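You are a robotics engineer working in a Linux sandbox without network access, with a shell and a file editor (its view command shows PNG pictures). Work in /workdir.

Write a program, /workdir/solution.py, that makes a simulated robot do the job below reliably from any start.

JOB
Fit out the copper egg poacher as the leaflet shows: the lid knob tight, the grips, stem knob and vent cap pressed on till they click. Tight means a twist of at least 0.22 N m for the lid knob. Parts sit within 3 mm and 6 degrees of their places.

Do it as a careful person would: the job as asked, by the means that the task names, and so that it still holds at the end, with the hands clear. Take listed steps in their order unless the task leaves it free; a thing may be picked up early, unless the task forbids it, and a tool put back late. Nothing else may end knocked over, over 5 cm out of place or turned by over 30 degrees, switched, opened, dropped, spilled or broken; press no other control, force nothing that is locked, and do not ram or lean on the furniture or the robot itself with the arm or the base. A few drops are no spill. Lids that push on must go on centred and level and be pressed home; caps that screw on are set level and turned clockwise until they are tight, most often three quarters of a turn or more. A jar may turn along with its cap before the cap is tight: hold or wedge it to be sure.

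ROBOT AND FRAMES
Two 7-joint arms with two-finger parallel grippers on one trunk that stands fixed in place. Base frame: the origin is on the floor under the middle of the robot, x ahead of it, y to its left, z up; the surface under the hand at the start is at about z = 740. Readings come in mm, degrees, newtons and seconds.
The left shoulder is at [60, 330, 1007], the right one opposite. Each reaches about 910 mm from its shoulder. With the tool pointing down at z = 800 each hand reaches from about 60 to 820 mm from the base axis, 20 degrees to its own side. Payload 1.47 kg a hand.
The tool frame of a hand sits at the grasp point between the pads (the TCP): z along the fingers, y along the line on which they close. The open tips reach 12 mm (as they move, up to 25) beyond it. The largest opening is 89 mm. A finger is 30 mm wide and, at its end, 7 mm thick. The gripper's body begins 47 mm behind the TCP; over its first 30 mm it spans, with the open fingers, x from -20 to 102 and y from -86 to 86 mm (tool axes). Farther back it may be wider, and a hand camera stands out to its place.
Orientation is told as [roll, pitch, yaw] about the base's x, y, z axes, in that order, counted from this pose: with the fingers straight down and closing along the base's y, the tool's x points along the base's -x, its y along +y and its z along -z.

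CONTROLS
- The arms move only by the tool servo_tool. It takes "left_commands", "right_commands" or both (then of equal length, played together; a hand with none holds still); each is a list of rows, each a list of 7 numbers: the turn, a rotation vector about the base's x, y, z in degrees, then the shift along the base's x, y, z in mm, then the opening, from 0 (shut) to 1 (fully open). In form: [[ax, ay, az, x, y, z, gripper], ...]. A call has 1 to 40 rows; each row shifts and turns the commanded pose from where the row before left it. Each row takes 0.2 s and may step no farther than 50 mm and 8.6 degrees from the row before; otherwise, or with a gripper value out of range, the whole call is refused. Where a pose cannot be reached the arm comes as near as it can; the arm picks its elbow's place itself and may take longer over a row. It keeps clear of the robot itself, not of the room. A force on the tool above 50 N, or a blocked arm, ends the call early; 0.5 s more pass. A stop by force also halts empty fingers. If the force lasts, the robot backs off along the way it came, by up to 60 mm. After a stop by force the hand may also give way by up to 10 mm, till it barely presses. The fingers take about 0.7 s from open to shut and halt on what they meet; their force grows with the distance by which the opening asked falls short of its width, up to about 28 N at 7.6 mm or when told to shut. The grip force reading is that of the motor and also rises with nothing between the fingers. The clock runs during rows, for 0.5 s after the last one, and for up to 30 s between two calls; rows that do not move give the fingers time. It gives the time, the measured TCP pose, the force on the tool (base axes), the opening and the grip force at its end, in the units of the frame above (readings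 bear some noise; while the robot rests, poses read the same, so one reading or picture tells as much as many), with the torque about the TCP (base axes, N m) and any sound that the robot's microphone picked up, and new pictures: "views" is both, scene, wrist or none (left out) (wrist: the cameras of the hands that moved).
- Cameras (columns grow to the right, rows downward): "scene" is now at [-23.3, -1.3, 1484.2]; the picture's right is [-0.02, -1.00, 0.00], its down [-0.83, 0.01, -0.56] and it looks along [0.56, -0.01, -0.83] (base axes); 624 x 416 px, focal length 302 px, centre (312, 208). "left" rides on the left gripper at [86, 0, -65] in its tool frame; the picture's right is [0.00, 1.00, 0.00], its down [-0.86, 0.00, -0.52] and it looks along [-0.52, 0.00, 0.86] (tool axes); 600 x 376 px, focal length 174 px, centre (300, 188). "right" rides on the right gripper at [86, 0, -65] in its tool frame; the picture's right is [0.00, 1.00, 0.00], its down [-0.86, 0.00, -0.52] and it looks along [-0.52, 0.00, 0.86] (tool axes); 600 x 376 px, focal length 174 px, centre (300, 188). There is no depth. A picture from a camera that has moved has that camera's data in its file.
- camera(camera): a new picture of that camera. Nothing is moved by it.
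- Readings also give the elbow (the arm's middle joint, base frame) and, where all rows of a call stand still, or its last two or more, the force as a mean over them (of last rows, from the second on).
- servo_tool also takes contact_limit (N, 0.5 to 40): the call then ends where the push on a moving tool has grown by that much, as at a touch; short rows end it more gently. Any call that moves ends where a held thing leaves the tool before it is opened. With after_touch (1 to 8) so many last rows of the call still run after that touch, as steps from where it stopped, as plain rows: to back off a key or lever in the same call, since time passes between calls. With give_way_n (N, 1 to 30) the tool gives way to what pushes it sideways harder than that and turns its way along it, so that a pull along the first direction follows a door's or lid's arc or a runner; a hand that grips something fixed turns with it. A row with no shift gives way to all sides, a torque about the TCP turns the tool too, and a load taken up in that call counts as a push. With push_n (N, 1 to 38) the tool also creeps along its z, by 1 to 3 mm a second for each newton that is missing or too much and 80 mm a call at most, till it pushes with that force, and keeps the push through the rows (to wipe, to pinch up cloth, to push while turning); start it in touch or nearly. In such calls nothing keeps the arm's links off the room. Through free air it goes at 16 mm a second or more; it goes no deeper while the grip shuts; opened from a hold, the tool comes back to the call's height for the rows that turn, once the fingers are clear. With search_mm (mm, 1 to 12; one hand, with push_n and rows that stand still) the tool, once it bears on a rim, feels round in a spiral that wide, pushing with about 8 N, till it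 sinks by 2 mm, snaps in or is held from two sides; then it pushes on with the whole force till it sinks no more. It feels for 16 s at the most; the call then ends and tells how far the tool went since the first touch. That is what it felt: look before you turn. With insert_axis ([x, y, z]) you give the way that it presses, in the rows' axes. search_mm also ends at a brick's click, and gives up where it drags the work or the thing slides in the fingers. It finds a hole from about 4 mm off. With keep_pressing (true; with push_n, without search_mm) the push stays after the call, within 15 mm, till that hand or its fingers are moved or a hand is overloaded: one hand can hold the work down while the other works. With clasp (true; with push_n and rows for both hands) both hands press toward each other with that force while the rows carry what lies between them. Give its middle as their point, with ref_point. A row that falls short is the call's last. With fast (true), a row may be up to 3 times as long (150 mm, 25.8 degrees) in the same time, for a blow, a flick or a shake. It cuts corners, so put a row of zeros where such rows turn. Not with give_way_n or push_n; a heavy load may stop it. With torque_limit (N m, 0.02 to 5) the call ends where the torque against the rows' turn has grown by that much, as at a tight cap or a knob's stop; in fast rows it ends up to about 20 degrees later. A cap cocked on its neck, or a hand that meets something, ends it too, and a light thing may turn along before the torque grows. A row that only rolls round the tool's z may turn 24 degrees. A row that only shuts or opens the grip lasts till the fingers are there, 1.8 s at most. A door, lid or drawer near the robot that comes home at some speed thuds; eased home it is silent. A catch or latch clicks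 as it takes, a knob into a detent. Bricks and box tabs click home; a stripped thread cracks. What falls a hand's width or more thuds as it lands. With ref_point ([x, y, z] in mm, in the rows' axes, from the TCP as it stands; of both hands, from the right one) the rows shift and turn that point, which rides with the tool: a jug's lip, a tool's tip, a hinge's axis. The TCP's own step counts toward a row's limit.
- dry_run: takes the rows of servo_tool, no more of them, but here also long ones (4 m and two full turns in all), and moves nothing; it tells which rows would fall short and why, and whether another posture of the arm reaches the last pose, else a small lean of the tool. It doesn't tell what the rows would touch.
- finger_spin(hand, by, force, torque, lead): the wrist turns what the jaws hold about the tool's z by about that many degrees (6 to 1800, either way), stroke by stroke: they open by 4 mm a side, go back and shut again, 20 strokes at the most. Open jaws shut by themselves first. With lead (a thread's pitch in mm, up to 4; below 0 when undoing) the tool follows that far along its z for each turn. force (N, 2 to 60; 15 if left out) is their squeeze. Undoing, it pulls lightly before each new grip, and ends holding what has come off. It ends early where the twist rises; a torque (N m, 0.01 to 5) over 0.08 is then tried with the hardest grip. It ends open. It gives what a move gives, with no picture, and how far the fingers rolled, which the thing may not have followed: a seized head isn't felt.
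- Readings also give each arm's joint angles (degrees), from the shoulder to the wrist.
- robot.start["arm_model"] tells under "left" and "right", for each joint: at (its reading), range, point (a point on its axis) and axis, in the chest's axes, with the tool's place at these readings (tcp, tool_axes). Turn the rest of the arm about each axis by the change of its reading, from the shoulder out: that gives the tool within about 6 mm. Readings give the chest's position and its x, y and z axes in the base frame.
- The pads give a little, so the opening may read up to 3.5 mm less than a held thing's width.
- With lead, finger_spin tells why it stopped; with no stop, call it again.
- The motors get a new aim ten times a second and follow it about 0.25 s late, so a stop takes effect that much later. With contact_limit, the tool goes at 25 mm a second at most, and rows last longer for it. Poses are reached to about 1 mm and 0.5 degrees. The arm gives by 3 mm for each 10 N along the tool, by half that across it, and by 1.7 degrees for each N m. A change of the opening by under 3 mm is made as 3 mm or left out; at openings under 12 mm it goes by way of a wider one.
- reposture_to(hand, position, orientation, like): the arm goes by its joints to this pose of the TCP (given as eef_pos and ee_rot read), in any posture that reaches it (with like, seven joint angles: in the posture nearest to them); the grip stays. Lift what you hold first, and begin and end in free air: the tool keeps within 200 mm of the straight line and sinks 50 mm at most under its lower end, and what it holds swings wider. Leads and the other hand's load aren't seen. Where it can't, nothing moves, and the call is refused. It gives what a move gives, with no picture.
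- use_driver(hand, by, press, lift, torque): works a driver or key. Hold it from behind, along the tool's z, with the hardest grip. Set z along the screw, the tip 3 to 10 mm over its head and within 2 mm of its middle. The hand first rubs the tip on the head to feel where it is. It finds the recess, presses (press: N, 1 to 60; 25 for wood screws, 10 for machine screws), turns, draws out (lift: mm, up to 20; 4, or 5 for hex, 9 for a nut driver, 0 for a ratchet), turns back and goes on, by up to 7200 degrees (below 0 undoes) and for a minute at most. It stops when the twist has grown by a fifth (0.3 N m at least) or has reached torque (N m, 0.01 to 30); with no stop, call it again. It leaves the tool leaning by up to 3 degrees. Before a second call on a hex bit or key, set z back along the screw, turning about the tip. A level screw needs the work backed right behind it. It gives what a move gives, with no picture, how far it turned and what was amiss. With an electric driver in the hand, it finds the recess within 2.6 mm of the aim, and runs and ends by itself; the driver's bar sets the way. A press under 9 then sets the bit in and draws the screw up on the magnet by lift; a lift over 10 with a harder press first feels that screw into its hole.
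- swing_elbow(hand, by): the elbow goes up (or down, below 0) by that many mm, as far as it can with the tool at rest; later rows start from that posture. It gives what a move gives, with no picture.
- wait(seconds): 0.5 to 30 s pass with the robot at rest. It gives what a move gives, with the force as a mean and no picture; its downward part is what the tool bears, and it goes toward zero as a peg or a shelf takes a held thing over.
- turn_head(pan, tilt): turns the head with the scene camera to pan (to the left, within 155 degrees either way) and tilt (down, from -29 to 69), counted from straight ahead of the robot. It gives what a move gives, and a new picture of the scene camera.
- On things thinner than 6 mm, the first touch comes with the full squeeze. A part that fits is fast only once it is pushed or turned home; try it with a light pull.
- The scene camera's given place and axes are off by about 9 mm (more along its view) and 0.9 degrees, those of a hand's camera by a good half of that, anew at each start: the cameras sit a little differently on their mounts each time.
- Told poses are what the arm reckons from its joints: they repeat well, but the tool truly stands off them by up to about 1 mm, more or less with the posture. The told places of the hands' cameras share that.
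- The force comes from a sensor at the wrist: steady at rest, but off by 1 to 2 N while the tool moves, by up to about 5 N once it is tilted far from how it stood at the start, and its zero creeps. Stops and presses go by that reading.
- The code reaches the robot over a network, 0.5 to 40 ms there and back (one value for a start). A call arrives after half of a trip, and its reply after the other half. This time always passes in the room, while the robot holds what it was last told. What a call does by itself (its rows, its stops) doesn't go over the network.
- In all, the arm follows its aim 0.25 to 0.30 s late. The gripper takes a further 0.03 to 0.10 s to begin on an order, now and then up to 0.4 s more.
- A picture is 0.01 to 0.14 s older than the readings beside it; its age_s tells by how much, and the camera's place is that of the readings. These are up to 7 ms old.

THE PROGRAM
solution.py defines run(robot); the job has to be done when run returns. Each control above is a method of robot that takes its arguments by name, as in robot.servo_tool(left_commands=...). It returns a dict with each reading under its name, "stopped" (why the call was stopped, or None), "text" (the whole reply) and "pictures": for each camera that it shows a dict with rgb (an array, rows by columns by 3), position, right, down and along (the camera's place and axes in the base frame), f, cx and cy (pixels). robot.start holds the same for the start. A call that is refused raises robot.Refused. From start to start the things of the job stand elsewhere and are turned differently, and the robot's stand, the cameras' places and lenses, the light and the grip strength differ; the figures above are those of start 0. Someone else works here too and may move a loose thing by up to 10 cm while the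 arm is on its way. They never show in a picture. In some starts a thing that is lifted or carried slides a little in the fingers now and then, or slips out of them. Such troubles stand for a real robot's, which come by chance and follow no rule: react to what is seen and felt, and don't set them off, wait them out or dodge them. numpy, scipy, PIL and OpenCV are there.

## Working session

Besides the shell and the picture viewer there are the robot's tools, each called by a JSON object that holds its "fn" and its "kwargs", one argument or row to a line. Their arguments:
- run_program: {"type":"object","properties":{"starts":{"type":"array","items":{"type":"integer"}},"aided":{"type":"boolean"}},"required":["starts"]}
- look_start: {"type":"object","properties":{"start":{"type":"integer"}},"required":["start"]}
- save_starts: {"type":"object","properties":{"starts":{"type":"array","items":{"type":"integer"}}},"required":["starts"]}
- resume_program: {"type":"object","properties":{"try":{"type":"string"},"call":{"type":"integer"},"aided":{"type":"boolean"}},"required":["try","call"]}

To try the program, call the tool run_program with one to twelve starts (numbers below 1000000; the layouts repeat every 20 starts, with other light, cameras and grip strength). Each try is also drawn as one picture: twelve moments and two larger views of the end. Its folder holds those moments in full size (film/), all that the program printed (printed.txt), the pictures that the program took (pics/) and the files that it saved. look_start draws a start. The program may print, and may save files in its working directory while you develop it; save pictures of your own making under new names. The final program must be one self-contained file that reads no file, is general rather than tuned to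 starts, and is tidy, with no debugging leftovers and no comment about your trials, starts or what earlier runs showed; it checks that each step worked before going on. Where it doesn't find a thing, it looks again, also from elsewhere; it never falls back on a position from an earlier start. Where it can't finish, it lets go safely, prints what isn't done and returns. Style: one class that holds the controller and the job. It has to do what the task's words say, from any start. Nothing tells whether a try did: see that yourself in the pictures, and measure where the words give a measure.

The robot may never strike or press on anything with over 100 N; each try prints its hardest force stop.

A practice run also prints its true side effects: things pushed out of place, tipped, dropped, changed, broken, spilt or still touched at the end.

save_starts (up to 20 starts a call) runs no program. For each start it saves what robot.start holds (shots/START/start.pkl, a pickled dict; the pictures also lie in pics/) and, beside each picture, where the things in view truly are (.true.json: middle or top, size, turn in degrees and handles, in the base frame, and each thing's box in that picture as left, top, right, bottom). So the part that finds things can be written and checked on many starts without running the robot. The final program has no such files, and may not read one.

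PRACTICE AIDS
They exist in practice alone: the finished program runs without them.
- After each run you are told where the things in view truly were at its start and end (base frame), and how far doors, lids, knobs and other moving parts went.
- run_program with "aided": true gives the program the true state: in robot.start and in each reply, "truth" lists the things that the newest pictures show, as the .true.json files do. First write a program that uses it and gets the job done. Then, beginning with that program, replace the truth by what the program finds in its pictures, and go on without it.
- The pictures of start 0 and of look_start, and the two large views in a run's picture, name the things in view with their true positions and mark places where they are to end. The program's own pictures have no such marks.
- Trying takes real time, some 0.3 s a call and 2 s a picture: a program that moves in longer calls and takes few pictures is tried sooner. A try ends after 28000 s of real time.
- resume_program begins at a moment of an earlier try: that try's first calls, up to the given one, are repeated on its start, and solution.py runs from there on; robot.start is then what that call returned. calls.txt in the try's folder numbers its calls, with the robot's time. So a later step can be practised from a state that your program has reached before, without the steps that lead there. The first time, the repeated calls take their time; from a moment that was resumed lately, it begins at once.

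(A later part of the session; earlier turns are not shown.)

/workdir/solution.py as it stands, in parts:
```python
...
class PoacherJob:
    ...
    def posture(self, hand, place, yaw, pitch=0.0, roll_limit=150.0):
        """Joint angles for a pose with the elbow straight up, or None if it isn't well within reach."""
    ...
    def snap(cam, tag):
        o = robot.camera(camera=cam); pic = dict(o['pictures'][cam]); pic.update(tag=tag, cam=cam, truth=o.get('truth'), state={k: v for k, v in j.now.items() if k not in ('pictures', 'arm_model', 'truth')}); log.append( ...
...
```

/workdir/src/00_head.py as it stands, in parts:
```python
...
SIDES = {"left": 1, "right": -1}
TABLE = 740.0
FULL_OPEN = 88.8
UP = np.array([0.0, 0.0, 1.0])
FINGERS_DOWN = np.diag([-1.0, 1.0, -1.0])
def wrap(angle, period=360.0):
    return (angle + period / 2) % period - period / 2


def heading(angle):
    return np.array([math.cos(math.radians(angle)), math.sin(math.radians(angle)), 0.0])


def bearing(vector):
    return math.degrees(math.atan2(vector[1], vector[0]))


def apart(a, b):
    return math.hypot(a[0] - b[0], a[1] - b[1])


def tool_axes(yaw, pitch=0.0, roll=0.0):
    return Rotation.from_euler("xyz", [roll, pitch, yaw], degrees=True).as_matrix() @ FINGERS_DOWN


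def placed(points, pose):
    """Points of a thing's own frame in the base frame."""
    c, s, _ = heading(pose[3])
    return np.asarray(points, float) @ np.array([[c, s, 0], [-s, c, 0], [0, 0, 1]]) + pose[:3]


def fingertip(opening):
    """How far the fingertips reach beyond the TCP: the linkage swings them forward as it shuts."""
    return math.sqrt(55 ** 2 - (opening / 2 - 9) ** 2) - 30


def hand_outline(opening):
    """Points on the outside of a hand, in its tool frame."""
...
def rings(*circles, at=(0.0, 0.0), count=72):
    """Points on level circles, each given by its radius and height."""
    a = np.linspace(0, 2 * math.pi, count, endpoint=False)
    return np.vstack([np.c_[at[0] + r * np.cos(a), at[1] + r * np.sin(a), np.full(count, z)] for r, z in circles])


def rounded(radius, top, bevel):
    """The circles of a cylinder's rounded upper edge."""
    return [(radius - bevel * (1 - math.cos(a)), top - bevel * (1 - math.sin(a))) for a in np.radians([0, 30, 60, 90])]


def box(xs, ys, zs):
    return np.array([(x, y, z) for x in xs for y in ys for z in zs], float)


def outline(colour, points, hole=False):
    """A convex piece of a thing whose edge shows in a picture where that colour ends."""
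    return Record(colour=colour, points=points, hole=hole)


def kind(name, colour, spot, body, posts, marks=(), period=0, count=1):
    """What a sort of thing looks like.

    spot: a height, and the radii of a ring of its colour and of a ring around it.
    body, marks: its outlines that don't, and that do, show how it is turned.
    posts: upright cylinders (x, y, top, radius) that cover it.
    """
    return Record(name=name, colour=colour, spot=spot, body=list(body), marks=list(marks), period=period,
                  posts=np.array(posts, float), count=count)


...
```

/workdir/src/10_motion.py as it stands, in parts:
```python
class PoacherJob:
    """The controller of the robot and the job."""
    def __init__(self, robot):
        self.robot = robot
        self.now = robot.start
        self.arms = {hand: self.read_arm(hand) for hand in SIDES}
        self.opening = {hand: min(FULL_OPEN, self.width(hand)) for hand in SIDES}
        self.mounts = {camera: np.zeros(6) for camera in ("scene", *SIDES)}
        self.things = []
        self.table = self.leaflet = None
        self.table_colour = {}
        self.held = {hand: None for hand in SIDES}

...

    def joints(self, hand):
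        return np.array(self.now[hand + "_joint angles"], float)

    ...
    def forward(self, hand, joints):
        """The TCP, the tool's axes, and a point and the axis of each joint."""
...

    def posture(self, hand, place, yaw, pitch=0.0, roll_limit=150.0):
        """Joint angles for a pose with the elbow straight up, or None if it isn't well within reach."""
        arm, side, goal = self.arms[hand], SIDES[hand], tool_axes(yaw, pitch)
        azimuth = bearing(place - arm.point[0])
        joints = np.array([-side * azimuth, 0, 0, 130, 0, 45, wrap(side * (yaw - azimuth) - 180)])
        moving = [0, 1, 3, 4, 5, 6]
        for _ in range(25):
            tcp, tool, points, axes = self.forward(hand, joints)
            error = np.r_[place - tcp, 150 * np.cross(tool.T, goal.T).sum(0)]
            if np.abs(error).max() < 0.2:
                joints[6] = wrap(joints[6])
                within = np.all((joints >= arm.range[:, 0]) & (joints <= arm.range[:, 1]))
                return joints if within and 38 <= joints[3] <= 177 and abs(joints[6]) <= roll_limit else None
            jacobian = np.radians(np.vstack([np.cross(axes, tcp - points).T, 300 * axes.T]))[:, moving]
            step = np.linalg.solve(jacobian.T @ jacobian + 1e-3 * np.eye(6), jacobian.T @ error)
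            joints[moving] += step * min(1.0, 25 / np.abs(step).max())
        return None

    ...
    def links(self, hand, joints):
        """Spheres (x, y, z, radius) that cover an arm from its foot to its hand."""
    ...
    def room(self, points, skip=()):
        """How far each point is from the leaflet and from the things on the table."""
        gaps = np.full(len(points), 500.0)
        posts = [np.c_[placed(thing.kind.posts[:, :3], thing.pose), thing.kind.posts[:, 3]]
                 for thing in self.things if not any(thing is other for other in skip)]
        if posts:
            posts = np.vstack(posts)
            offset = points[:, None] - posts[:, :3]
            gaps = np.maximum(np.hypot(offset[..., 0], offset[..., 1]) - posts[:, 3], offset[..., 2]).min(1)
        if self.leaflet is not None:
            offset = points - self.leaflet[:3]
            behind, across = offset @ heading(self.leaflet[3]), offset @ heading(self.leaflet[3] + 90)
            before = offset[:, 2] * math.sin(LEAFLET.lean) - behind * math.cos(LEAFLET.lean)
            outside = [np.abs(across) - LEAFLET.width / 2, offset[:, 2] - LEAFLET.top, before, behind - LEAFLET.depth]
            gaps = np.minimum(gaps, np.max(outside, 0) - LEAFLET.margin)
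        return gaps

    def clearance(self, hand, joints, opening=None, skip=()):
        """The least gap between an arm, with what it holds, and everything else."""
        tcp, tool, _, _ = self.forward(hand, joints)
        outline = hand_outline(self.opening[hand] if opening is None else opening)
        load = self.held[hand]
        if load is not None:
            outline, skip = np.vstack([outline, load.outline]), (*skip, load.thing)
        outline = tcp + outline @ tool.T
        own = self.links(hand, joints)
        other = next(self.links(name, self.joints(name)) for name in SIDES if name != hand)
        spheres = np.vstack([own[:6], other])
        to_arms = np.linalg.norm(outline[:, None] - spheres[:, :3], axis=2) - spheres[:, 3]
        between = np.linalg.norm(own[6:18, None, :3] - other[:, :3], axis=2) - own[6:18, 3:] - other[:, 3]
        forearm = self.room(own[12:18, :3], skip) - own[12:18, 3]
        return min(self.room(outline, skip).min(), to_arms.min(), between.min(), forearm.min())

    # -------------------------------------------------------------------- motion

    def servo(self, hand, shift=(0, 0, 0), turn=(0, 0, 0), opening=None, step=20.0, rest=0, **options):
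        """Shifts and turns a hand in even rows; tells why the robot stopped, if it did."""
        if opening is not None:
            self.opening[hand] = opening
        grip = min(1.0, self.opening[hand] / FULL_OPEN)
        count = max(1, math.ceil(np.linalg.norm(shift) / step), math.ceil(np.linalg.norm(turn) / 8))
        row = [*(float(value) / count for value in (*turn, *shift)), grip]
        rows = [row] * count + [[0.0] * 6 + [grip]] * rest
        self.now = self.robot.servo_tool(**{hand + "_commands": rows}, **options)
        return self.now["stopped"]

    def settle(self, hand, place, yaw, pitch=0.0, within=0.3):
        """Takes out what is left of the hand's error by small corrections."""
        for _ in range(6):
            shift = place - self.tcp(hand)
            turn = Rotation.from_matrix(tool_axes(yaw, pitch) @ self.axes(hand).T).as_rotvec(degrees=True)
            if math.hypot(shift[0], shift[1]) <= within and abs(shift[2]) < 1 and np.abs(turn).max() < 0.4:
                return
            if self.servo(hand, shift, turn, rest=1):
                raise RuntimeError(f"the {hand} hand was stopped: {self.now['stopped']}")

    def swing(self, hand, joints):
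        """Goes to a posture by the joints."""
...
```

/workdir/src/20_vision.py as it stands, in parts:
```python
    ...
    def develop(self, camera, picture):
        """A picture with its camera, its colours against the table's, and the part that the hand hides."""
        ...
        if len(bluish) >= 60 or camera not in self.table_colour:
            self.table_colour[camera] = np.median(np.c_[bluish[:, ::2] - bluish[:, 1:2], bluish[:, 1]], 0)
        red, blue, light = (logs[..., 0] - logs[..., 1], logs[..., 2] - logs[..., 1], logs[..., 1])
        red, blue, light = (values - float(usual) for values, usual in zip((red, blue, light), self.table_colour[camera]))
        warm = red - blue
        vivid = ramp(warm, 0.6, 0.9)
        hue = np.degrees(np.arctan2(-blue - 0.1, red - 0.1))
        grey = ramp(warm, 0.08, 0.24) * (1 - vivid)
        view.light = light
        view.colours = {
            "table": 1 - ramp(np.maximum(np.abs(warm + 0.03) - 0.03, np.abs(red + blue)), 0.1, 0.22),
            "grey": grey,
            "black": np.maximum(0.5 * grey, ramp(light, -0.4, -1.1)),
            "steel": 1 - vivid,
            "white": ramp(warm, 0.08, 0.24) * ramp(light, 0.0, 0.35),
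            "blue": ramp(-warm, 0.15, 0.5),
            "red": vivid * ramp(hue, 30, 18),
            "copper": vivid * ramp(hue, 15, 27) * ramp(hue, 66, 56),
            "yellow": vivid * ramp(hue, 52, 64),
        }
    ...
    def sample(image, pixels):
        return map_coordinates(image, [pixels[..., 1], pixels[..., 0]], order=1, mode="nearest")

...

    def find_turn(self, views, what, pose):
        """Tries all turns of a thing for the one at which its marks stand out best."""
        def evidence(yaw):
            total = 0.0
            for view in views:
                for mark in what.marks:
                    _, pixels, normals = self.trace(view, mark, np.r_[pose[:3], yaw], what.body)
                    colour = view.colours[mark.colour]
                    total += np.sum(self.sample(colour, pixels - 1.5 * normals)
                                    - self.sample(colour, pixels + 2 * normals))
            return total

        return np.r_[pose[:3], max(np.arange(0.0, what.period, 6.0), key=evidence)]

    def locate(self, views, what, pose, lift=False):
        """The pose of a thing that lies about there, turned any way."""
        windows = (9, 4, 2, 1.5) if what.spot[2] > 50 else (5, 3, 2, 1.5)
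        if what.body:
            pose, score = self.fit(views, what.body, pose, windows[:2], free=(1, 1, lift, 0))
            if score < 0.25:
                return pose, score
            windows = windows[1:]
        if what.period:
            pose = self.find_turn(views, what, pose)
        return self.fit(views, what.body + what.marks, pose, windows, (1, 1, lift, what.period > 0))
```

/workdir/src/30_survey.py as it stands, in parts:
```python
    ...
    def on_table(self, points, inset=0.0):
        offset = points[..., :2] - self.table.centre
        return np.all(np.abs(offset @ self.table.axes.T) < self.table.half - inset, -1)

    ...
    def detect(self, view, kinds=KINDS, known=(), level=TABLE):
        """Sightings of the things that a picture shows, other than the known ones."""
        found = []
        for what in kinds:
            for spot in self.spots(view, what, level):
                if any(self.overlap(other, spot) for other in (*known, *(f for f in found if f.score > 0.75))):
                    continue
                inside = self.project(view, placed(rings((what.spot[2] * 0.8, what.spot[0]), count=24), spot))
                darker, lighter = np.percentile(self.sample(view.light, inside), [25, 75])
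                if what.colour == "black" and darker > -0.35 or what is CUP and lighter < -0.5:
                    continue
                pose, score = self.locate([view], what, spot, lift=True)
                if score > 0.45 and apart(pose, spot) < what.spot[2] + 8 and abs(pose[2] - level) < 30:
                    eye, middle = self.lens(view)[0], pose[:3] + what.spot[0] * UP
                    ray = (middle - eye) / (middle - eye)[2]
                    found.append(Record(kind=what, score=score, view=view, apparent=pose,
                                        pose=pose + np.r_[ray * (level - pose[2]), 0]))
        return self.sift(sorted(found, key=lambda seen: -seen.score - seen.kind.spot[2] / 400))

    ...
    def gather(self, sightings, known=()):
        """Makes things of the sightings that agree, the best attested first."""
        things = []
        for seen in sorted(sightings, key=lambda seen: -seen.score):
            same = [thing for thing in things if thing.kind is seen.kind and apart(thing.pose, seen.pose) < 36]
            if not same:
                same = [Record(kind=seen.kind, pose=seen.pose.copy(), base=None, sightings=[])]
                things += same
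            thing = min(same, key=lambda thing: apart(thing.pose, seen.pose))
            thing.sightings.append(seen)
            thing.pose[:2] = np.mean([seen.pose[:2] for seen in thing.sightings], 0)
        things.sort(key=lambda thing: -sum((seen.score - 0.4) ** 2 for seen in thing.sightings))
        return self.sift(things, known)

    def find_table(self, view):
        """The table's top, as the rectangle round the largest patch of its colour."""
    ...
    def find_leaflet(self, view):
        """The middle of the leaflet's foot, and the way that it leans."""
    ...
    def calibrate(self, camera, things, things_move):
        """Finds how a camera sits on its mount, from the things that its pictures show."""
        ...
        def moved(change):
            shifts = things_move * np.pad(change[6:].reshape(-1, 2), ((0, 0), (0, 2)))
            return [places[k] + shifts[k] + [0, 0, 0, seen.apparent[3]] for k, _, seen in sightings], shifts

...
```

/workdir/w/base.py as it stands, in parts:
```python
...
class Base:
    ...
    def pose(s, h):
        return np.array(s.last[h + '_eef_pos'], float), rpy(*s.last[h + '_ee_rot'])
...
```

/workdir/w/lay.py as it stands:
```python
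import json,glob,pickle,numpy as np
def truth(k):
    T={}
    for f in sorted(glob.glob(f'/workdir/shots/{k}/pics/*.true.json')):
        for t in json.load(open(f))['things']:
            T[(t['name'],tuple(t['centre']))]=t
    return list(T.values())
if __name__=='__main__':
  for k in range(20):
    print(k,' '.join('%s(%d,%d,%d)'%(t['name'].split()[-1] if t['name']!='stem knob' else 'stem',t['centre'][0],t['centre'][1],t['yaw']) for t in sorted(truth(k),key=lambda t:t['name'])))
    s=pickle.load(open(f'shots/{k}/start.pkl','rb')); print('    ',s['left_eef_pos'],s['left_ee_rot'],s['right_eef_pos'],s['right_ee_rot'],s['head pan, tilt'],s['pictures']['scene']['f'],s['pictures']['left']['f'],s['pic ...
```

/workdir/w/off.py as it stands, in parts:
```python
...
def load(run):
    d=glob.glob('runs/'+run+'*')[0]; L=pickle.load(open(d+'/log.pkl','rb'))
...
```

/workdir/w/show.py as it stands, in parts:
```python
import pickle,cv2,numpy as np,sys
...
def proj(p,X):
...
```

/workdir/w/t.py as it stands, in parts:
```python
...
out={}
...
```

View /workdir/w/a.png

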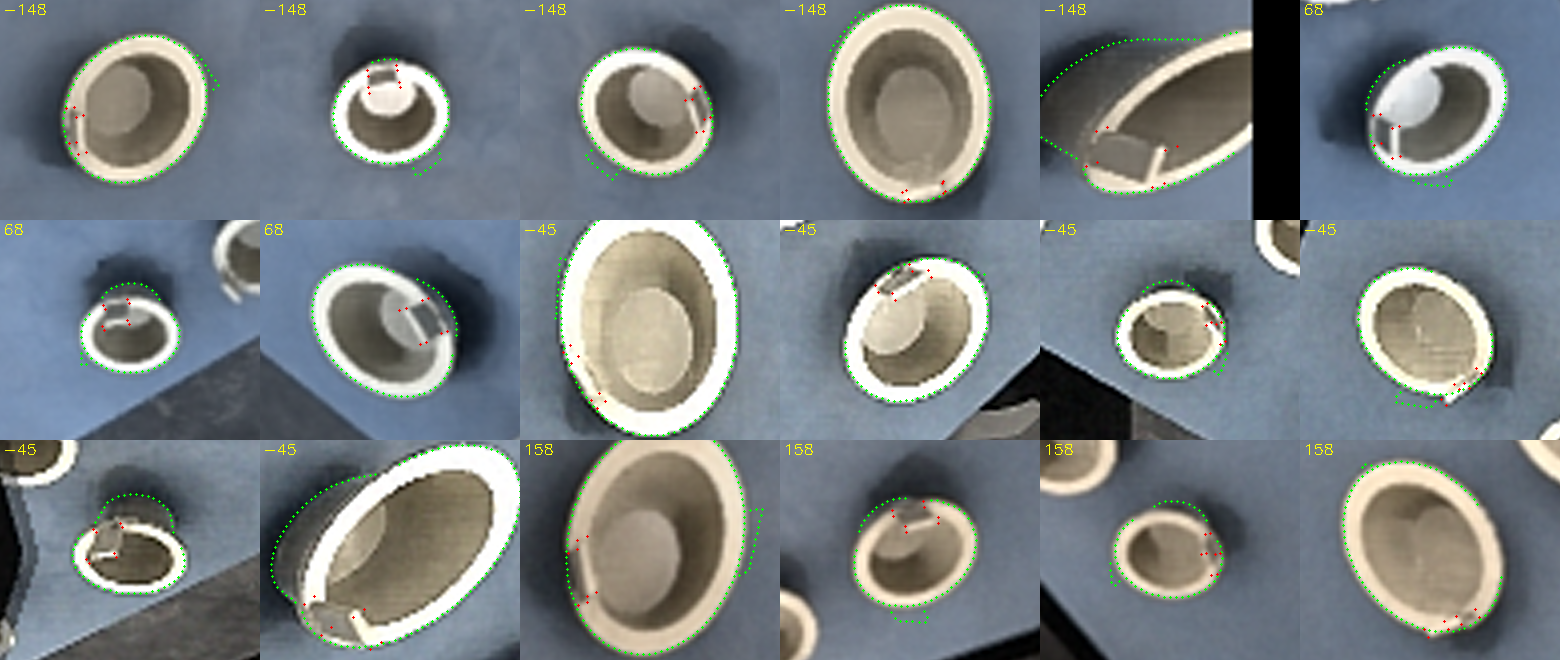

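```bash
cd /workdir; export OMP_NUM_THREADS=1 OPENBLAS_NUM_THREADS=1; python3 - <<'E'
s=open('src/00_head.py').read()
a=s.index('def kind(')
s=s[:a]+'''def kind(name, colour, spot, posts, body=(), marks=(), signs=(), period=0, count=1):
    """What a sort of thing looks like.

    spot: a height, and the radii of a ring of its colour and of a ring around it.
    posts: upright cylinders (x, y, top, radius) that cover it.
    body, marks: its outlines that don't, and that do, show how it is turned.
    signs: a colour, points where it should be strong and points where it should be weak.
    """
    return Record(name=name, colour=colour, spot=spot, posts=np.array(posts, float), body=list(body),
                  marks=list(marks), signs=signs, period=period, count=count)


LUG, LUG_TOP, VENT = 111.0, 54.0, 42.0
HOLES = [48.2 * heading(a) for a in (45, 135, 225, 315)]
GRIP_SHAPE = np.vstack([rings((3, 0.3), (4.9, 4.5), *rounded(4.9, 12.3, 1.8), at=(x, y), count=12)
                        for x in (-8.8, 8.8) for y in (-22.8, 22.8)])
LEAFLET = Record(width=420.0, top=262.0, depth=195.0, lean=math.radians(30), margin=5.0)

PAN = kind("pan", "grey", (66, 0, 86, 98, 107),
           [(0, 0, 66, 93)] + [(x, y, 69, 19) for x in (-LUG, LUG) for y in (-15, 15)],
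           body=[outline("grey", rings((91.3, 66)))],
           marks=[outline("grey", box((85 * s, 122.8 * s), (-23.5, 23.5), (51, 54))) for s in (-1, 1)],
           signs=("grey", box((-118, -108, 108, 118), range(-21, 22, 6), [54]),
                  box((-112, 112), (-36, -28, 28, 36), [54])), period=180)
GRIP = kind("side grip", "black", (12, 0, 12, 35, 42), [(0, y, 15, 18) for y in (-14, 0, 14)],
            marks=[outline("black", GRIP_SHAPE)],
            signs=("black", box((-10, 0, 10), (-25, -19, 19, 25), [10]), box((-20, 20), (-20, -10, 10, 20), [10])),
            period=180, count=2)
RACK = kind("rack", "grey", (2, 0, 80, 88, 98), [(0, 0, 2, 84), (0, 0, 24, 7)],
            body=[outline("grey", rings((83.6, 1), (83.6, 2)))],
            marks=[outline("grey", rings((24.6, 1), at=hole, count=48), hole=True) for hole in HOLES],
            signs=("grey", np.vstack([rings((28, 2), at=hole, count=12) for hole in HOLES]),
                   np.vstack([rings((21, 2), at=hole, count=12) for hole in HOLES])), period=90)
STEM_KNOB = kind("stem knob", "blue", (9, 0, 8, 15, 21), [(0, 0, 14, 10)],
                 body=[outline("blue", rings((10, 0), *rounded(10, 14, 3)))])
CUP = kind("egg cup", "grey", (24, 0, 26, 33, 40), [(0, 0, 26, 28), (25, 0, 42, 8)],
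           body=[outline("grey", rings((28.1, 24.8), (28.1, 25.6)))],
           marks=[outline("light", box((23.5, 26.5), (-7, 7), [42]))],
           signs=("light", box([25], range(-6, 7, 2), [42]), box([25], range(-6, 7, 2), (27, 30))),
           period=360, count=4)
LID = kind("lid", "copper", (12, 15, 75, 97, 106),
           [(0, 0, 10, 92), (0, 0, 18, 75), (0, 0, 24, 50), (0, 0, 44, 7), (VENT, 0, 31, 4)],
           body=[outline("grey", rings((91.5, 8.1))), outline("copper", rings((82.4, 8.8)))],
           marks=[outline("steel", rings((3, 22), (3, 30.5), at=(VENT, 0), count=24))],
           signs=("steel", rings((1.5, 30), (1, 26), at=(VENT, 0), count=6), rings((9, 24), at=(VENT, 0), count=12)),
           period=360)
COLLAR = kind("collar", "yellow", (8, 10, 19, 26, 32), [(0, 0, 9, 21)],
              body=[outline("yellow", rings((20.8, 0), (20.8, 8.5)))])
LID_KNOB = kind("lid knob", "black", (20, 0, 15, 25, 32), [(0, 0, 26, 17)],
                body=[outline("black", rings((11.5, 0), (16.9, 14.2), *rounded(16.9, 25.3, 2.7)))])
VENT_CAP = kind("vent cap", "red", (9, 0, 6, 13, 19), [(0, 0, 14, 8)],
                body=[outline("red", rings((7.4, 0), *rounded(7.4, 13.7, 2.7)))])
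KINDS = (PAN, LID, RACK, CUP, GRIP, LID_KNOB, COLLAR, STEM_KNOB, VENT_CAP)


'''
open('src/00_head.py','w').write(s)
s=open('src/20_vision.py').read()
a=s.index('    def find_turn'); b=s.index('    def locate')
s=s[:a]+'''    def find_turn(self, views, what, pose):
        """Tries all turns of a thing for the one at which its signs stand out best."""
        colour, strong, weak = what.signs
        yaws = np.arange(0.0, what.period, 3.0)
        points = np.array([placed(np.vstack([strong, weak]), np.r_[pose[:3], yaw]) for yaw in yaws])
        evidence = np.zeros(len(yaws))
        for view in views:
            pixels, seen = self.pixels(view, points)
            values = self.sample(view.colours[colour], pixels) * seen
            means = [values[:, part].sum(1) / np.maximum(seen[:, part].sum(1), 1)
                     for part in (slice(len(strong)), slice(len(strong), None))]
            evidence += (means[0] - means[1]) * seen.mean(1) ** 2
        return np.r_[pose[:3], yaws[evidence.argmax()]]

'''+s[b:]
s=s.replace('''        view.light = light
        view.colours = {
''','''        view.colours = {
            "light": light,
''')
open('src/20_vision.py','w').write(s)
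s=open('src/30_survey.py').read()
s=s.replace('view.light','view.colours["light"]')
open('src/30_survey.py','w').write(s)
E
python3 w/t2.py;  timeout 400 python3 -u w/t.py 0 6 > w/o1.txt 2>&1 & timeout 400 python3 -u w/t.py 6 12 > w/o2.txt 2>&1; wait; cat w/o1.txt w/o2.txt | grep -v res | tr '|' '\n' | grep -E '!!|==| -?([0-9][0-9]+|[5-9])\)' | tr '\n' '|' | cut -c1-6000
```

```text
6:0.82:3 5:0.81:-1 5:0.82:-0 4:0.81:-0 5:0.76:-1 6:0.79:-1 3:0.87:1 6:0.88:-1 6:0.83:-0 5:0.83:-1 3:0.77:3 6:0.86:2 6:0.76:-4 3:0.81:11 5:0.82:2 5:0.81:-1 3:0.82:-3 6:0.81:-7 5:0.84:-1 6:0.84:-5 4:0.84:1 3:0.82:3 3:0.85:-1 6:0.81:-1 5:0.81:-0 5:0.82:-1 6:0.81:-5 6:0.79:-2 6:0.83:-1 7:0.85:-1 3:0.74:1 6:0.59:4 5:0.80:-0 3:0.82:1 5:0.77:-0 7:0.72:-6 6:0.75:2 5:0.77:1 4:0.69:-4 6:0.78:1 4:0.81:-0 6:0.78:-0 4:0.88:1 6:0.81:-3 3:0.79:2 5:0.85:1 4:0.90:-2 6:0.65:-4
== 016_start0| lid n1 0.80 (1.6 1.4 76) | !!grip n1 0.40 (-74.6 31.2 -11) | !!grip n1 0.44 (-118.2 -164.7 37)| cup n2 0.80 (1.4 -1.5 -7) | !!cup n1 0.44 (-44.6 -781.2 74) | !!grip n1 0.48 (-75.5 -41.3 -11) | !!grip n1 0.44 (-121.1 -131.3 37)|== 016_start9| !!grip n1 0.47 (466.9 615.7 5) | !!knob n1 0.41 (-126.7 489.8 0)| cup n2 0.60 (0.4 1.0 -6) |== 018_start101| lid n1 0.80 (0.9 0.5 8) | !!grip n1 0.50 (-71.6 191.0 43) | !!grip n1 0.47 (-69.7 1.0 43)| cup n2 0.56 (-0.2 0.2 7) | !!cup n1 0.69 (-56.9 -773.9 129) | !!grip n1 0.23 (-76.3 -43.8 8) | !!grip n1 0.46 (-72.9 -414.1 43)|== 018_start102| cup n3 0.81 (0.7 1.2 11) | !!grip n1 0.50 (431.2 569.1 -25)| !!grip n1 0.52 (-86.8 128.0 65) | !!grip n1 0.48 (-149.0 -333.1 -73) | !!grip n1 0.50 (-147.5 -30.5 -73) | !!grip n1 0.00 (-103.2 211.9 -53)|== 018_start103| cup n6 0.83 (0.9 0.1 -6) | !!knob n1 0.60 (29.1 105.8 0) | !!grip n1 0.44 (466.1 554.8 -62)| cup n2 0.65 (1.4 -1.5 -5) | !!grip n1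 0.46 (-65.6 -6.3 -7) | !!grip n1 0.47 (-73.7 247.4 27)|== 018_start105| !!grip n1 0.47 (-399.4 -172.3 -43)| cup n2 0.60 (-0.7 1.6 15) | !!grip n1 0.38 (-304.0 -482.9 47)|== 018_start106| cup n6 0.80 (-0.6 0.7 -5) | !!grip n1 0.47 (-110.0 -18.6 29) | !!grip n1 0.47 (438.1 539.5 -61)| cup n2 0.65 (-0.6 -0.9 -5) | !!grip n1 0.45 (-111.7 295.3 29)|== 018_start107| !!grip n1 0.47 (-231.8 -508.0 -60) | !!grip n1 0.53 (-234.2 -156.9 -60) | !!grip n1 0.45 (-234.8 42.3 -60)| cup n2 0.54 (-2.5 1.2 -7) | !!grip n1 0.47 (-233.2 -159.9 -60)|== 018_start108| cup n7 0.77 (1.1 0.6 -6) | !!grip n1 0.49 (-54.7 32.5 -81) | !!grip n1 0.49 (-70.9 282.3 -81) | !!grip n1 0.43 (-208.1 593.8 -59) | !!grip n1 0.45 (-52.1 210.3 -81) | !!grip n1 0.42 (-70.3 374.1 -81)| cup n2 0.49 (0.1 0.1 12) | !!grip n1 0.54 (178.8 -577.9 10) | !!grip n1 0.41 (33.2 -578.9 9) | !!grip n1 0.00 (-83.4 267.3 -45)|== 018_start110| lid n1 0.71 (-0.5 0.1 9) | !!grip n1 0.48 (-74.1 -76.0 -64) | !!grip n1 0.48 (-164.1 165.3 16) | !!grip n1 0.43 (-74.4 34.5 -64)| !!grip n2 0.15 (-66.9 -341.2 -81) | !!grip n1 0.54 (-167.1 209.5 16) | !!grip n1 0.46 (-72.4 -140.1 -64) | !!grip n1 0.38 (-19.3 -164.1 -75) | !!grip n1 0.23 (208.6 -169.3 82)|== 018_start111| !!grip n1 0.44 (125.2 522.7 -12)| !!grip n1 0.54 (-395.2 -380.5 88)|== 018_start112| lid n2 0.85 (-0.1 0.9 -6) | !!grip n1 0.45 (-103.8 -18.3 81) | !!grip n1 0.49 (-58.8 -264.1 26)|
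```

```bash
cd /workdir; df -h . | tail -1; du -sh runs; sed -n '/^def run/,$p' runs/013_start4/solution.py | cut -c1-260; grep -n "def push\|def mv\|def sv" -A6 w/base2.py | cut -c1-240| head -40; tail -32 runs/013_start4/printed.txt | cut -c1-200; cat > w/t2.py <<'E'
exec(open('w/off.py').read())
j,L,k=load('016_start9'); sh=j.arms['left'].point[0]; print(sh)
for z in (765,790,820,850,880,910,940,1000):
    ok=[r for r in range(150,760,4) if j.posture('left',np.r_[sh[:2]+[r,0],z],180) is not None]; print(z,ok[0],ok[-1])
E
python3 w/t2.py
```

```text
/dev/vda        252G  1.9G   80G   3% /
497M	runs
def run(robot):
    print('arm_model' in robot.start)
    b = B2(robot)
    h = 'right'
    c = np.array([437.8, 89.5, 0])
    b.jump(h, (288.7, -149.9, 900), -90)
    pinch(b, h, (288.7, -149.9), 765.5, (-173, -83), 58); b.rel(h, (0, 0, 120), 4); b.snap(h, 'collar')
    b.jump(h, (*c[:2], 900), -83); b.snap(h, 'collarover')
    b.mv(h, (*c[:2], 864), -83, pitch=0, fix=2)
    ramp(b, h, (3, 3, 3, 5))
    b.rel(h, g=0.6); b.rel(h, (0, 0, 70), 3); b.tr('lid', 'collar'); b.snap(h, 'collardone')
    b.jump(h, (316.6, -377.3, 900), -90)
    pinch(b, h, (316.6, -377.3), 775, (-180, -90), 50); b.rel(h, (0, 0, 120), 4); b.snap(h, 'knob'); b.tr('lid')
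    b.jump(h, (*c[:2], 910), -10); b.snap(h, 'knobover')
    b.mv(h, (*c[:2], 884), -10, pitch=0, fix=2)
    ramp(b, h, (3, 3, 3, 6)); b.tr('lid')
    for k in range(9):
        b.rel(h, rz=-30, n=3, hold=2, push_n=6, torque_limit=0.15); b.say(h, f'turn{k}'); b.tr('lid')
    b.save()
13:    def mv(s, h, p=None, yaw=None, fix=0, **kw):
14-        s.sync(h)
15-        if yaw is not None: yaw = s.yaw[h] + (yaw - s.yaw[h] + 180) % 360 - 180
16-        p = s.cmd[h][0] if p is None else np.array(p, float)
17-        p0, R0_ = s.cmd[h]
18-        s.go(h, p, yaw, **kw)
19-        for k in range(fix):
pinch 212.2 [288.7, -150.3, 765.3] [-0.1, 0.0, -82.9] F [-0.5, -0.1, 0.2] T [-0.01, -0.05, 0.01] w 41.7 27.9 []
push3 218.5 [437.7, 89.6, 856.2] [-0.1, 0.0, -82.9] F [-0.2, -0.4, 0.1] T [0.04, -0.03, 0.01] w 41.7 27.8 []
push3 220.2 [437.7, 89.3, 849.3] [-0.1, 0.0, -82.9] F [-0.1, -0.2, 0.1] T [0.04, -0.02, 0.01] w 41.7 28.0 []
push3 222.0 [437.9, 89.6, 849.2] [0.0, 0.0, -82.9] F [-0.8, -0.9, 2.5] T [0.02, -0.03, 0.02] w 41.7 28.0 []
push5 223.8 [438.1, 89.7, 849.2] [0.0, 0.1, -82.9] F [-1.5, -0.5, 5.4] T [-0.02, 0.01, 0.01] w 41.7 28.3 []
   truth [('copper lid', [438.0, 90.0, 822.0], -82.0, 0, [800.0, 843.0]), ('brass knob collar', [438.0, 90.0, 828.0], -90.0, 0, [824.0, 833.0]), ('lid knob', [317.0, -377.0, 753.0], 93.0, 0, [740.0, 7
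pinch 236.5 [316.1, -377.1, 774.9] [-0.4, -0.1, -179.9] F [-0.7, -0.4, 0.4] T [0.03, -0.09, 0.01] w 33.5 28.6 []
pinch 248.1 [317.2, -377.2, 774.6] [0.1, 0.1, -90.2] F [-0.6, -0.1, 0.5] T [-0.01, -0.06, 0.02] w 33.5 28.1 []
   truth [('copper lid', [438.0, 90.0, 822.0], -82.0, 0, [800.0, 843.0]), ('lid knob', [316.0, -377.0, 874.0], 93.0, 0, [860.0, 887.0])]
push3 255.2 [437.9, 89.8, 874.6] [-0.2, 0.0, -10.3] F [-0.9, 0.2, 0.0] T [0.04, -0.05, 0.01] w 33.5 27.6 []
push3 256.9 [438.3, 89.6, 871.6] [-0.2, -0.1, -10.4] F [-0.8, -0.9, 2.6] T [0.04, 0.0, 0.01] w 33.5 27.8 []
push3 258.7 [438.3, 89.6, 871.6] [-0.2, -0.1, -10.4] F [-0.7, -0.8, 2.7] T [0.03, -0.01, 0.01] w 33.5 28.2 []
push6 260.5 [438.3, 89.7, 871.5] [-0.2, -0.1, -10.4] F [-1.9, -2.1, 6.0] T [-0.01, 0.02, 0.01] w 33.5 27.9 []
   truth [('copper lid', [438.0, 89.0, 822.0], -82.0, 0, [800.0, 844.0]), ('lid knob', [439.0, 89.0, 850.0], 173.0, 0, [837.0, 863.0])]
turn0 262.1 [438.4, 89.8, 871.5] [-0.1, -0.1, -40.1] F [-1.9, -2.0, 5.8] T [-0.06, 0.01, 0.04] w 33.5 27.7 []
   truth [('copper lid', [439.0, 89.0, 822.0], -82.0, 0, [800.0, 844.0]), ('lid knob', [439.0, 89.0, 850.0], 144.0, 0, [837.0, 863.0])]
turn1 263.7 [438.6, 89.8, 871.4] [-0.1, -0.1, -70.0] F [-2.3, -1.7, 6.0] T [-0.05, -0.05, 0.04] w 33.5 27.5 []
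   truth [('copper lid', [439.0, 89.0, 822.0], -82.0, 0, [800.0, 844.0]), ('lid knob', [439.0, 89.0, 850.0], 114.0, 0, [837.0, 863.0])]
turn2 265.4 [438.7, 89.8, 871.3] [-0.1, 0.0, -99.9] F [0.4, -0.7, 5.0] T [-0.05, 0.09, 0.04] w 33.5 27.8 []
   truth [('copper lid', [439.0, 89.0, 822.0], -82.0, 0, [800.0, 843.0]), ('lid knob', [439.0, 89.0, 850.0], 84.0, 0, [837.0, 863.0])]
turn3 267.0 [438.8, 89.7, 871.2] [-0.1, 0.1, -130.2] F [-1.0, -1.7, 6.7] T [-0.03, -0.02, 0.04] w 33.5 27.9 []
   truth [('copper lid', [439.0, 89.0, 822.0], -82.0, 0, [800.0, 843.0]), ('lid knob', [439.0, 89.0, 850.0], 54.0, 0, [837.0, 863.0])]
turn4 268.6 [438.8, 89.5, 871.1] [-0.2, 0.0, -160.3] F [-1.0, -1.3, 6.5] T [-0.12, -0.02, 0.04] w 33.5 27.8 []
   truth [('copper lid', [439.0, 89.0, 822.0], -82.0, 0, [800.0, 843.0]), ('lid knob', [439.0, 89.0, 850.0], 23.0, 0, [836.0, 863.0])]
turn5 270.2 [438.7, 89.4, 871.0] [-0.2, 0.0, 170.1] F [-0.5, -0.3, 5.5] T [-0.09, 0.04, 0.03] w 33.5 28.1 []
   truth [('copper lid', [439.0, 89.0, 822.0], -82.0, 0, [800.0, 843.0]), ('lid knob', [439.0, 89.0, 850.0], -6.0, 0, [836.0, 863.0])]
turn6 271.8 [438.7, 89.3, 870.9] [-0.2, 0.0, 139.8] F [-0.5, -0.5, 5.1] T [-0.1, 0.05, 0.04] w 33.5 27.7 []
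   truth [('copper lid', [439.0, 89.0, 822.0], -82.0, 0, [800.0, 843.0]), ('lid knob', [439.0, 89.0, 850.0], -36.0, 0, [836.0, 863.0])]
turn7 273.5 [438.6, 89.2, 870.8] [-0.2, -0.1, 109.9] F [-2.7, -2.3, 6.1] T [-0.03, 0.0, 0.05] w 33.5 27.8 []
   truth [('copper lid', [439.0, 89.0, 822.0], -82.0, 0, [800.0, 844.0]), ('lid knob', [439.0, 89.0, 850.0], -66.0, 0, [836.0, 863.0])]
turn8 275.1 [438.5, 89.3, 870.7] [-0.2, -0.1, 79.8] F [-2.1, -1.7, 6.1] T [-0.09, 0.06, 0.04] w 33.5 27.2 []
   truth [('copper lid', [439.0, 89.0, 822.0], -82.0, 0, [800.0, 844.0]), ('lid knob', [439.0, 89.0, 849.0], -96.0, 0, [836.0, 863.0])]
[  59.9  330.2 1007.1]
765 234 718
790 230 718
820 222 714
850 202 710
880 174 706
910 150 698
940 150 690
1000 150 670
```

```bash
cd /workdir; for r in 014 015; do sed -n '/^def run/,$p' runs/${r}_start4/solution.py | cut -c1-220; grep -v truth runs/${r}_start4/printed.txt | tail -12 | cut -c1-220; done; grep truth runs/015_start4/printed.txt | tail -2 | cut -c1-250
```

```text
def run(robot):
    b = B2(robot)
    h = 'right'
    done = False
    for s in range(5):
        b.rel(h, g=46 / 88.8); p = b.pose(h)[0]
        b.rel(h, rz=270, n=14, hold=1); b.say(h, 'back'); print(b.last[h + '_joint angles'])
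        b.rel(h, g=0); b.say(h, 'shut')
        b.rel(h, rz=-270, n=18, push_n=10, torque_limit=0.08); b.say(h, f'turn{s}'); b.tr('lid')
        if b.last['stopped']: break
    b.rel(h, g=46 / 88.8)
    b.jump(h, b.pose(h)[0], -30); b.rel(h, g=0); b.say(h, 'shut')
    for k in range(14):
        b.rel(h, rz=-5, n=2, hold=2, push_n=10); b.say(h, f'fine{k}'); b.tr('lid')
    b.save()
fine2 322.1 [440.6, 90.3, 857.6] [0.1, -0.1, -44.9] F [-2.1, -3.4, 9.9] T [-0.11, 0.11, 0.05] w 33.1 27.8 []
fine3 323.5 [440.5, 90.3, 857.6] [0.1, 0.0, -49.8] F [-2.5, -3.2, 9.8] T [-0.08, 0.11, 0.06] w 33.1 27.9 []
fine4 324.9 [440.5, 90.3, 857.6] [0.1, 0.0, -55.0] F [-4.1, -4.2, 10.3] T [-0.13, 0.1, 0.06] w 33.1 27.8 []
fine5 326.3 [440.4, 90.3, 857.6] [0.1, 0.0, -60.0] F [-3.3, -3.5, 8.7] T [-0.09, 0.07, 0.07] w 33.1 27.7 []
fine6 327.8 [440.4, 90.3, 857.6] [0.1, 0.0, -64.9] F [-4.6, -4.4, 10.8] T [-0.12, -0.01, 0.04] w 33.1 27.7 []
fine7 329.2 [440.3, 90.3, 857.6] [0.1, 0.1, -69.7] F [-3.8, -3.3, 9.1] T [-0.14, 0.01, 0.07] w 33.1 27.7 []
fine8 330.6 [440.3, 90.3, 857.6] [0.1, 0.1, -75.0] F [-4.3, -4.2, 10.8] T [-0.12, 0.07, 0.07] w 33.1 28.0 []
fine9 332.0 [440.2, 90.3, 857.6] [0.1, 0.1, -79.8] F [-3.7, -3.6, 9.0] T [-0.08, 0.04, 0.05] w 33.1 27.5 []
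fine10 333.5 [440.2, 90.2, 857.8] [0.1, 0.2, -84.7] F [-4.8, -4.3, 10.8] T [-0.13, 0.0, 0.07] w 33.1 27.5 []
fine11 334.9 [440.2, 90.5, 857.8] [0.1, 0.3, -90.0] F [-4.1, -4.0, 10.5] T [-0.1, 0.07, 0.04] w 33.1 28.1 []
fine12 336.3 [440.1, 90.6, 857.8] [0.1, 0.3, -94.7] F [-4.2, -2.7, 10.3] T [-0.09, 0.06, 0.06] w 33.1 27.5 []
fine13 337.7 [440.1, 90.6, 857.8] [0.1, 0.4, -99.8] F [-4.3, -2.6, 10.1] T [-0.09, 0.08, 0.04] w 33.1 27.8 []
def run(robot):
    b = B2(robot)
    h = 'right'
    def short(tag):
        L = b.last; print(tag, L[h + '_eef_pos'], L[h + '_ee_rot'][2], L[h + '_wrist_force'], L[h + '_torque'], (L['stopped'] or '')[:60], 'heard' in L['text'])
    for s in range(5):
        p = b.pose(h)[0]
        b.rel(h, (0, 0, 3), g=46 / 88.8)
        b.jump(h, p, -10)
        b.rel(h, g=0); short('shut')
        b.rel(h, rz=-300, n=25, push_n=10, torque_limit=0.08); short(f'turn{s}'); b.tr('lid')
        if b.last['stopped']: break
    p = b.pose(h)[0]
    b.rel(h, (0, 0, 3), g=46 / 88.8)
    b.jump(h, p, -30); b.rel(h, g=0); short('shut')
    for k in range(12):
        b.rel(h, rz=-4, n=2, hold=2, push_n=15); short(f'fine{k}')
        if k % 3 == 2: b.tr('copper')
    b.save()
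fine0 [439.9, 92.7, 867.9] -33.9 [-6.4, -6.9, 16.8] [-0.26, 0.12, 0.08]  False
fine1 [440.0, 92.8, 867.9] -37.8 [-5.9, -6.4, 14.9] [-0.22, 0.08, 0.09]  False
fine2 [440.1, 92.9, 867.8] -41.8 [-5.6, -6.5, 15.2] [-0.2, 0.14, 0.11]  False
fine3 [440.1, 93.0, 867.8] -45.6 [-5.7, -6.2, 15.2] [-0.21, 0.12, 0.12]  False
fine4 [440.2, 93.2, 867.8] -49.6 [-5.4, -6.5, 14.8] [-0.16, 0.15, 0.21]  False
fine5 [440.2, 93.8, 868.0] -53.5 [-5.4, -5.7, 15.0] [-0.2, 0.11, 0.23]  False
fine6 [440.2, 94.2, 867.9] -57.4 [-3.4, -3.9, 13.7] [-0.22, 0.09, 0.33]  False
fine7 [440.4, 94.7, 867.8] -61.4 [-4.0, -4.5, 14.8] [-0.18, 0.04, 0.35]  False
fine8 [440.4, 94.9, 867.5] -65.0 [-4.2, -3.4, 14.2] [-0.02, -0.06, 0.39]  False
fine9 [440.6, 95.4, 867.2] -69.1 [-4.6, -3.4, 15.9] [-0.13, 0.24, 0.32]  False
fine10 [440.8, 95.9, 867.0] -73.0 [-4.3, -2.3, 15.7] [-0.21, 0.07, 0.43]  False
fine11 [440.9, 96.0, 866.2] -77.0 [-4.3, -3.0, 15.3] [-0.02, -0.01, 0.42]  False
   truth [('copper pan', [439.0, 93.0, 773.0], -84.0, 0, [740.0, 806.0]), ('copper lid', [441.0, 94.0, 822.0], -84.0, 0, [800.0, 844.0])]
   truth [('copper pan', [440.0, 94.0, 773.0], -85.0, 0, [740.0, 806.0]), ('copper lid', [441.0, 96.0, 822.0], -85.0, 0, [800.0, 844.0])]
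```

```bash
cd /workdir; python3 - <<'E'
s=open('src/00_head.py').read()
s=s.replace('''def fingertip(''','''def within(frame, local):
    """A pose that is given in a thing's own frame, in the base frame."""
    return np.r_[placed(local[:3], frame), frame[3] + local[3]]


def relative(frame, pose):
    return within([0, 0, 0, -frame[3]], pose - [*frame[:3], 0])


def without(things, *others):
    return [thing for thing in things if not any(thing is other for other in others)]


def fingertip(''')
s=s.rstrip('\n')+'''


def step(what, base, places, holds, entry, rest, fixing=None, seated=None):
    """A step of the leaflet.

    places: where the parts go, in the frame of the base that takes them.
    holds: ways to hold the part (width, height of the fingertips, turn of the hand against the part or None
        for any); it is fitted in the first, the others only serve to shift it.
    entry, rest: how far above its place it first can touch anything, and where a light push leaves it.
    seated: its outlines that show once it is in place.
    """
    return Record(kind=what, base=base, places=np.array(places, float), holds=holds, entry=entry, rest=rest,
                  fixing=fixing, seated=seated or what.body + what.marks)


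STEPS = (
    step(GRIP, PAN, [(LUG, 0, LUG_TOP, 0), (-LUG, 0, LUG_TOP, 0)], [(56.2, 2, 0), (28, 2, 90)], 9, 0.8, "press"),
    step(RACK, PAN, [(0, 0, 42, 0)], [(12.9, 4, None)], 26, 0,
         seated=[outline(None, rings((24.6, 2), at=hole, count=48)) for hole in HOLES]),
    step(STEM_KNOB, RACK, [(0, 0, 16, 0)], [(19.5, 2.3, None)], 9, 1.1, "press"),
    step(CUP, RACK, [(*hole[:2], -21.4, bearing(hole)) for hole in HOLES], [(56.2, 19, 0), (56.2, 19, None)], 52, 5.6,
         seated=[outline("light", rings((28.1, 25.6))), *CUP.marks]),
    step(LID, PAN, [(0, 0, 60, 0), (0, 0, 60, 180)], [(14, 25, None)], 14, 0, seated=LID.body[1:] + LID.marks),
    step(COLLAR, LID, [(0, 0, 23.8, 0)], [(41.7, 2, None)], 21, 0),
    step(LID_KNOB, LID, [(0, 0, 33, 0)], [(33.5, 10, None)], 11, 3.8, "screw"),
    step(VENT_CAP, LID, [(VENT, 0, 22.5, 0)], [(14.6, 2, None)], 9, 1.0, "press"),
)
STEP_OF = {each.kind.name: each for each in STEPS}
TIGHT = 0.29
NEAREST, FARTHEST = 245.0, 685.0


'''
open('src/00_head.py','w').write(s)

s=open('src/10_motion.py').read()
s=s.replace('''        self.opening = {hand: min(FULL_OPEN, self.width(hand)) for hand in SIDES}
''','''        self.aim = {hand: self.tcp(hand) for hand in SIDES}
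        self.opening = {hand: FULL_OPEN for hand in SIDES}
        self.parking = {hand: self.posture(hand, self.arms[hand].point[0] + [240, 70 * side, 70], 120 * side)
                        for hand, side in SIDES.items()}
''')
s=s.replace('''    def joints(self, hand):''','''    def push(self, hand):
        return self.now[hand + "_wrist_force"][2]

    def twist(self, hand):
        return self.now[hand + "_torque"][2]

    def heard_click(self):
        return any(line.startswith("heard") and ("snap" in line or "click" in line)
                   for line in self.now["text"].splitlines())

    def joints(self, hand):''')
s=s.replace("roll_limit=150.0","roll_limit=162.0").replace("np.abs(error).max() < 0.2","np.abs(error).max() < 0.03")
s=s.replace('''                 for thing in self.things if not any(thing is other for other in skip)]''','''                 for thing in without(self.things, *skip)]''')
a=s.index('    def clearance(')
s=s[:a]+'''    def clearance(self, hand, joints, opening=None, skip=()):
        """The least gap between an arm, with what it holds, and everything else.

        With an opening it tells of a planned pose, for which the other arm will be parked.
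        """
        tcp, tool, _, _ = self.forward(hand, joints)
        points = hand_outline(self.width(hand) if opening is None else opening)
        load = self.held[hand]
        if load is not None:
            points, skip = np.vstack([points, load.outline]), (*skip, load.thing)
        points = tcp + points @ tool.T
        own = self.links(hand, joints)
        other = next(self.links(name, self.joints(name) if opening is None else self.parking[name])
                     for name in SIDES if name != hand)
        spheres = np.vstack([own[:6], other])
        to_arms = np.linalg.norm(points[:, None] - spheres[:, :3], axis=2) - spheres[:, 3]
        between = np.linalg.norm(own[6:18, None, :3] - other[:, :3], axis=2) - own[6:18, 3:] - other[:, 3]
        forearm = self.room(own[12:18, :3], skip) - own[12:18, 3]
        return min(self.room(points, skip).min(), to_arms.min(), between.min(), forearm.min())

    # -------------------------------------------------------------------- motion

    def note(self, hand, reply, aim=None):
        """Takes in the reply to a move, and whether the hand still has what it held."""
        self.now = reply
        self.aim[hand] = self.tcp(hand) if aim is None or reply["stopped"] else aim
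        load = self.held[hand]
        if load is not None and self.width(hand) < load.width - 4:
            self.held[hand] = None
            self.things = without(self.things, load.thing)
            raise RuntimeError(f"the {load.thing.kind.name} slipped out of the {hand} hand")
        return reply["stopped"]

    def servo(self, hand, shift=(0, 0, 0), turn=0.0, stride=15.0, rest=0, **options):
        """Shifts a hand and turns it about the vertical in even rows; tells why it stopped, if it did."""
        grip = min(1.0, self.opening[hand] / FULL_OPEN)
        count = min(40 - rest, max(1, math.ceil(np.linalg.norm(shift) / stride), math.ceil(abs(turn) / 8)))
        row = [0.0, 0.0, *(float(value) / count for value in (turn, *shift)), grip]
        reply = self.robot.servo_tool(**{hand + "_commands": [row] * count + [[0.0] * 6 + [grip]] * rest}, **options)
        return self.note(hand, reply, None if "push_n" in options else self.aim[hand] + shift)

    def feel_to(self, hand, place):
        """Goes slowly to a place, and stops at the first light touch."""
        shift = place - self.aim[hand]
        return self.servo(hand, shift, stride=max(1.0, np.linalg.norm(shift) / 24), contact_limit=3.5)

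    def set_opening(self, hand, opening):
        if opening != self.opening[hand]:
            self.opening[hand] = opening
            self.servo(hand)

    def swing(self, hand, joints):
        """Goes to a posture by the joints."""
        tcp, tool, _, _ = self.forward(hand, joints)
        orientation = Rotation.from_matrix(tool @ FINGERS_DOWN).as_euler("xyz", degrees=True)
        reply = self.robot.reposture_to(hand=hand, position=tcp.tolist(), orientation=orientation.tolist(),
                                        like=joints.tolist())
        if self.note(hand, reply, tcp):
            raise RuntimeError(f"the {hand} arm was stopped: {reply['stopped']}")

    def way_is_clear(self, hand, stations):
        """Whether the arm keeps its distance all along a chain of postures."""
        first, last = (self.clearance(hand, stations[i]) for i in (0, -1))
        start, goal = (self.forward(hand, stations[i])[0] for i in (0, -1))
        for a, b in zip(stations, stations[1:]):
            length = np.linalg.norm(self.forward(hand, a)[0] - self.forward(hand, b)[0])
            for share in np.linspace(0, 1, 3 + int(length / 25 + abs(a[6] - b[6]) / 15))[1:]:
                joints = a + share * (b - a)
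                tcp = self.forward(hand, joints)[0]
                needed = min(18.0, first - 2 + apart(tcp, start) / 4, last - 2 + apart(tcp, goal) / 4)
                if self.clearance(hand, joints) < needed or tcp[2] < min(start[2], goal[2]) - 10:
                    return False
        return True

    def travel(self, hand, place, yaw, pitch=0.0):
        """Goes through free air to a pose, by the lowest way that is clear."""
        goal = self.posture(hand, place, yaw, pitch, roll_limit=172)
        if goal is None:
            raise RuntimeError(f"the {hand} hand can't reach {np.round(place)}")
        here, start, shoulder = self.tcp(hand), self.joints(hand), self.arms[hand].point[0]

        def station(over, height, like, reach):
            """The posture at a height over a point, drawn within the arm's reach."""
            azimuth = bearing(over - shoulder)
            spot = shoulder + np.clip(apart(over, shoulder), 230, reach) * heading(azimuth)
            joints = self.posture(hand, np.r_[spot[:2], height], azimuth + 180)
            return None if joints is None else np.r_[joints[:6], like[6]]

        def routes():
            yield []
            for height in (820, 850, 880, 910, 940, 980, 1080):
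                for reach in (720, 660, 560, 430):
                    rise = station(here, max(height, here[2]), start, reach)
                    fall = station(place, max(height, place[2]), goal, reach)
                    yield from ([rise], [fall], [rise, fall])

        for route in routes():
            if all(joints is not None for joints in route) and self.way_is_clear(hand, [start, *route, goal]):
                for joints in route:
                    if np.abs(joints - self.joints(hand)).max() > 1 and np.abs(joints - goal).max() > 1:
                        self.swing(hand, joints)
                self.swing(hand, goal)
                return
        raise RuntimeError(f"there is no clear way for the {hand} hand")

    def park(self, hand):
        """Takes an arm out of the way of the other one and of the head camera."""
        place = self.forward(hand, self.parking[hand])[0]
        if np.linalg.norm(self.tcp(hand) - place) > 20:
            self.travel(hand, place, 120 * SIDES[hand])

    def make_way_for(self, hand):
        self.park("left" if hand == "right" else "right")

'''
open('src/10_motion.py','w').write(s)

s=open('src/30_survey.py').read()
s=s.replace("if score > 0.45 and apart","if score > 0.55 and apart")
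s=s.replace("Record(kind=seen.kind, pose=seen.pose.copy(), base=None, sightings=[])","Record(kind=seen.kind, pose=seen.pose.copy(), base=None, sightings=[],\n                               shapes=seen.kind.body + seen.kind.marks)")
s+='''
    # ---------------------------------------------------------------- the layout

    def loose(self, what=None):
        """The parts that lie about."""
        return [thing for thing in self.things if thing.base is None and thing.kind is not PAN
                and (what is None or thing.kind is what)]

    def fitted(self, what):
        return [thing for thing in self.things if thing.kind is what and (thing.base is not None or what is PAN)]

    def assembly(self):
        return without(self.things, *self.loose())

    def anchor(self):
        """What shows best where the poacher stands: its lid once that is on, else the pan."""
        return next(iter(self.fitted(LID) + self.fitted(PAN)), None)

    def relocate(self, thing, pose):
        """Notes a thing's new pose; what is fitted to it goes along."""
        thing.pose = pose
        for other in self.things:
            if other.base is thing:
                self.relocate(other, within(pose, other.local))

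    def relocate_poacher(self, pose):
        """Notes the anchor's new pose for the whole poacher."""
        anchor, pan = self.anchor(), self.fitted(PAN)[0]
        if anchor is pan:
            pose = np.r_[pose[:3], pan.pose[3] + wrap(pose[3] - pan.pose[3], 180)]
        self.relocate(pan, within(pose, relative(anchor.pose, pan.pose)))

    def in_sight(self, views, thing):
        """The views that show a thing from near by."""
        points = placed(rings((thing.kind.spot[2], thing.kind.spot[0]), count=12), thing.pose)
        return [view for view in views if self.pixels(view, points)[1].mean() > 0.7
                and apart(view.origin, thing.pose) < 1.2 * (view.origin[2] - TABLE) + 40]

    def review(self, views):
        """Brings the layout up to date with some pictures; gives the things that aren't where they were."""
        anchor = self.anchor()
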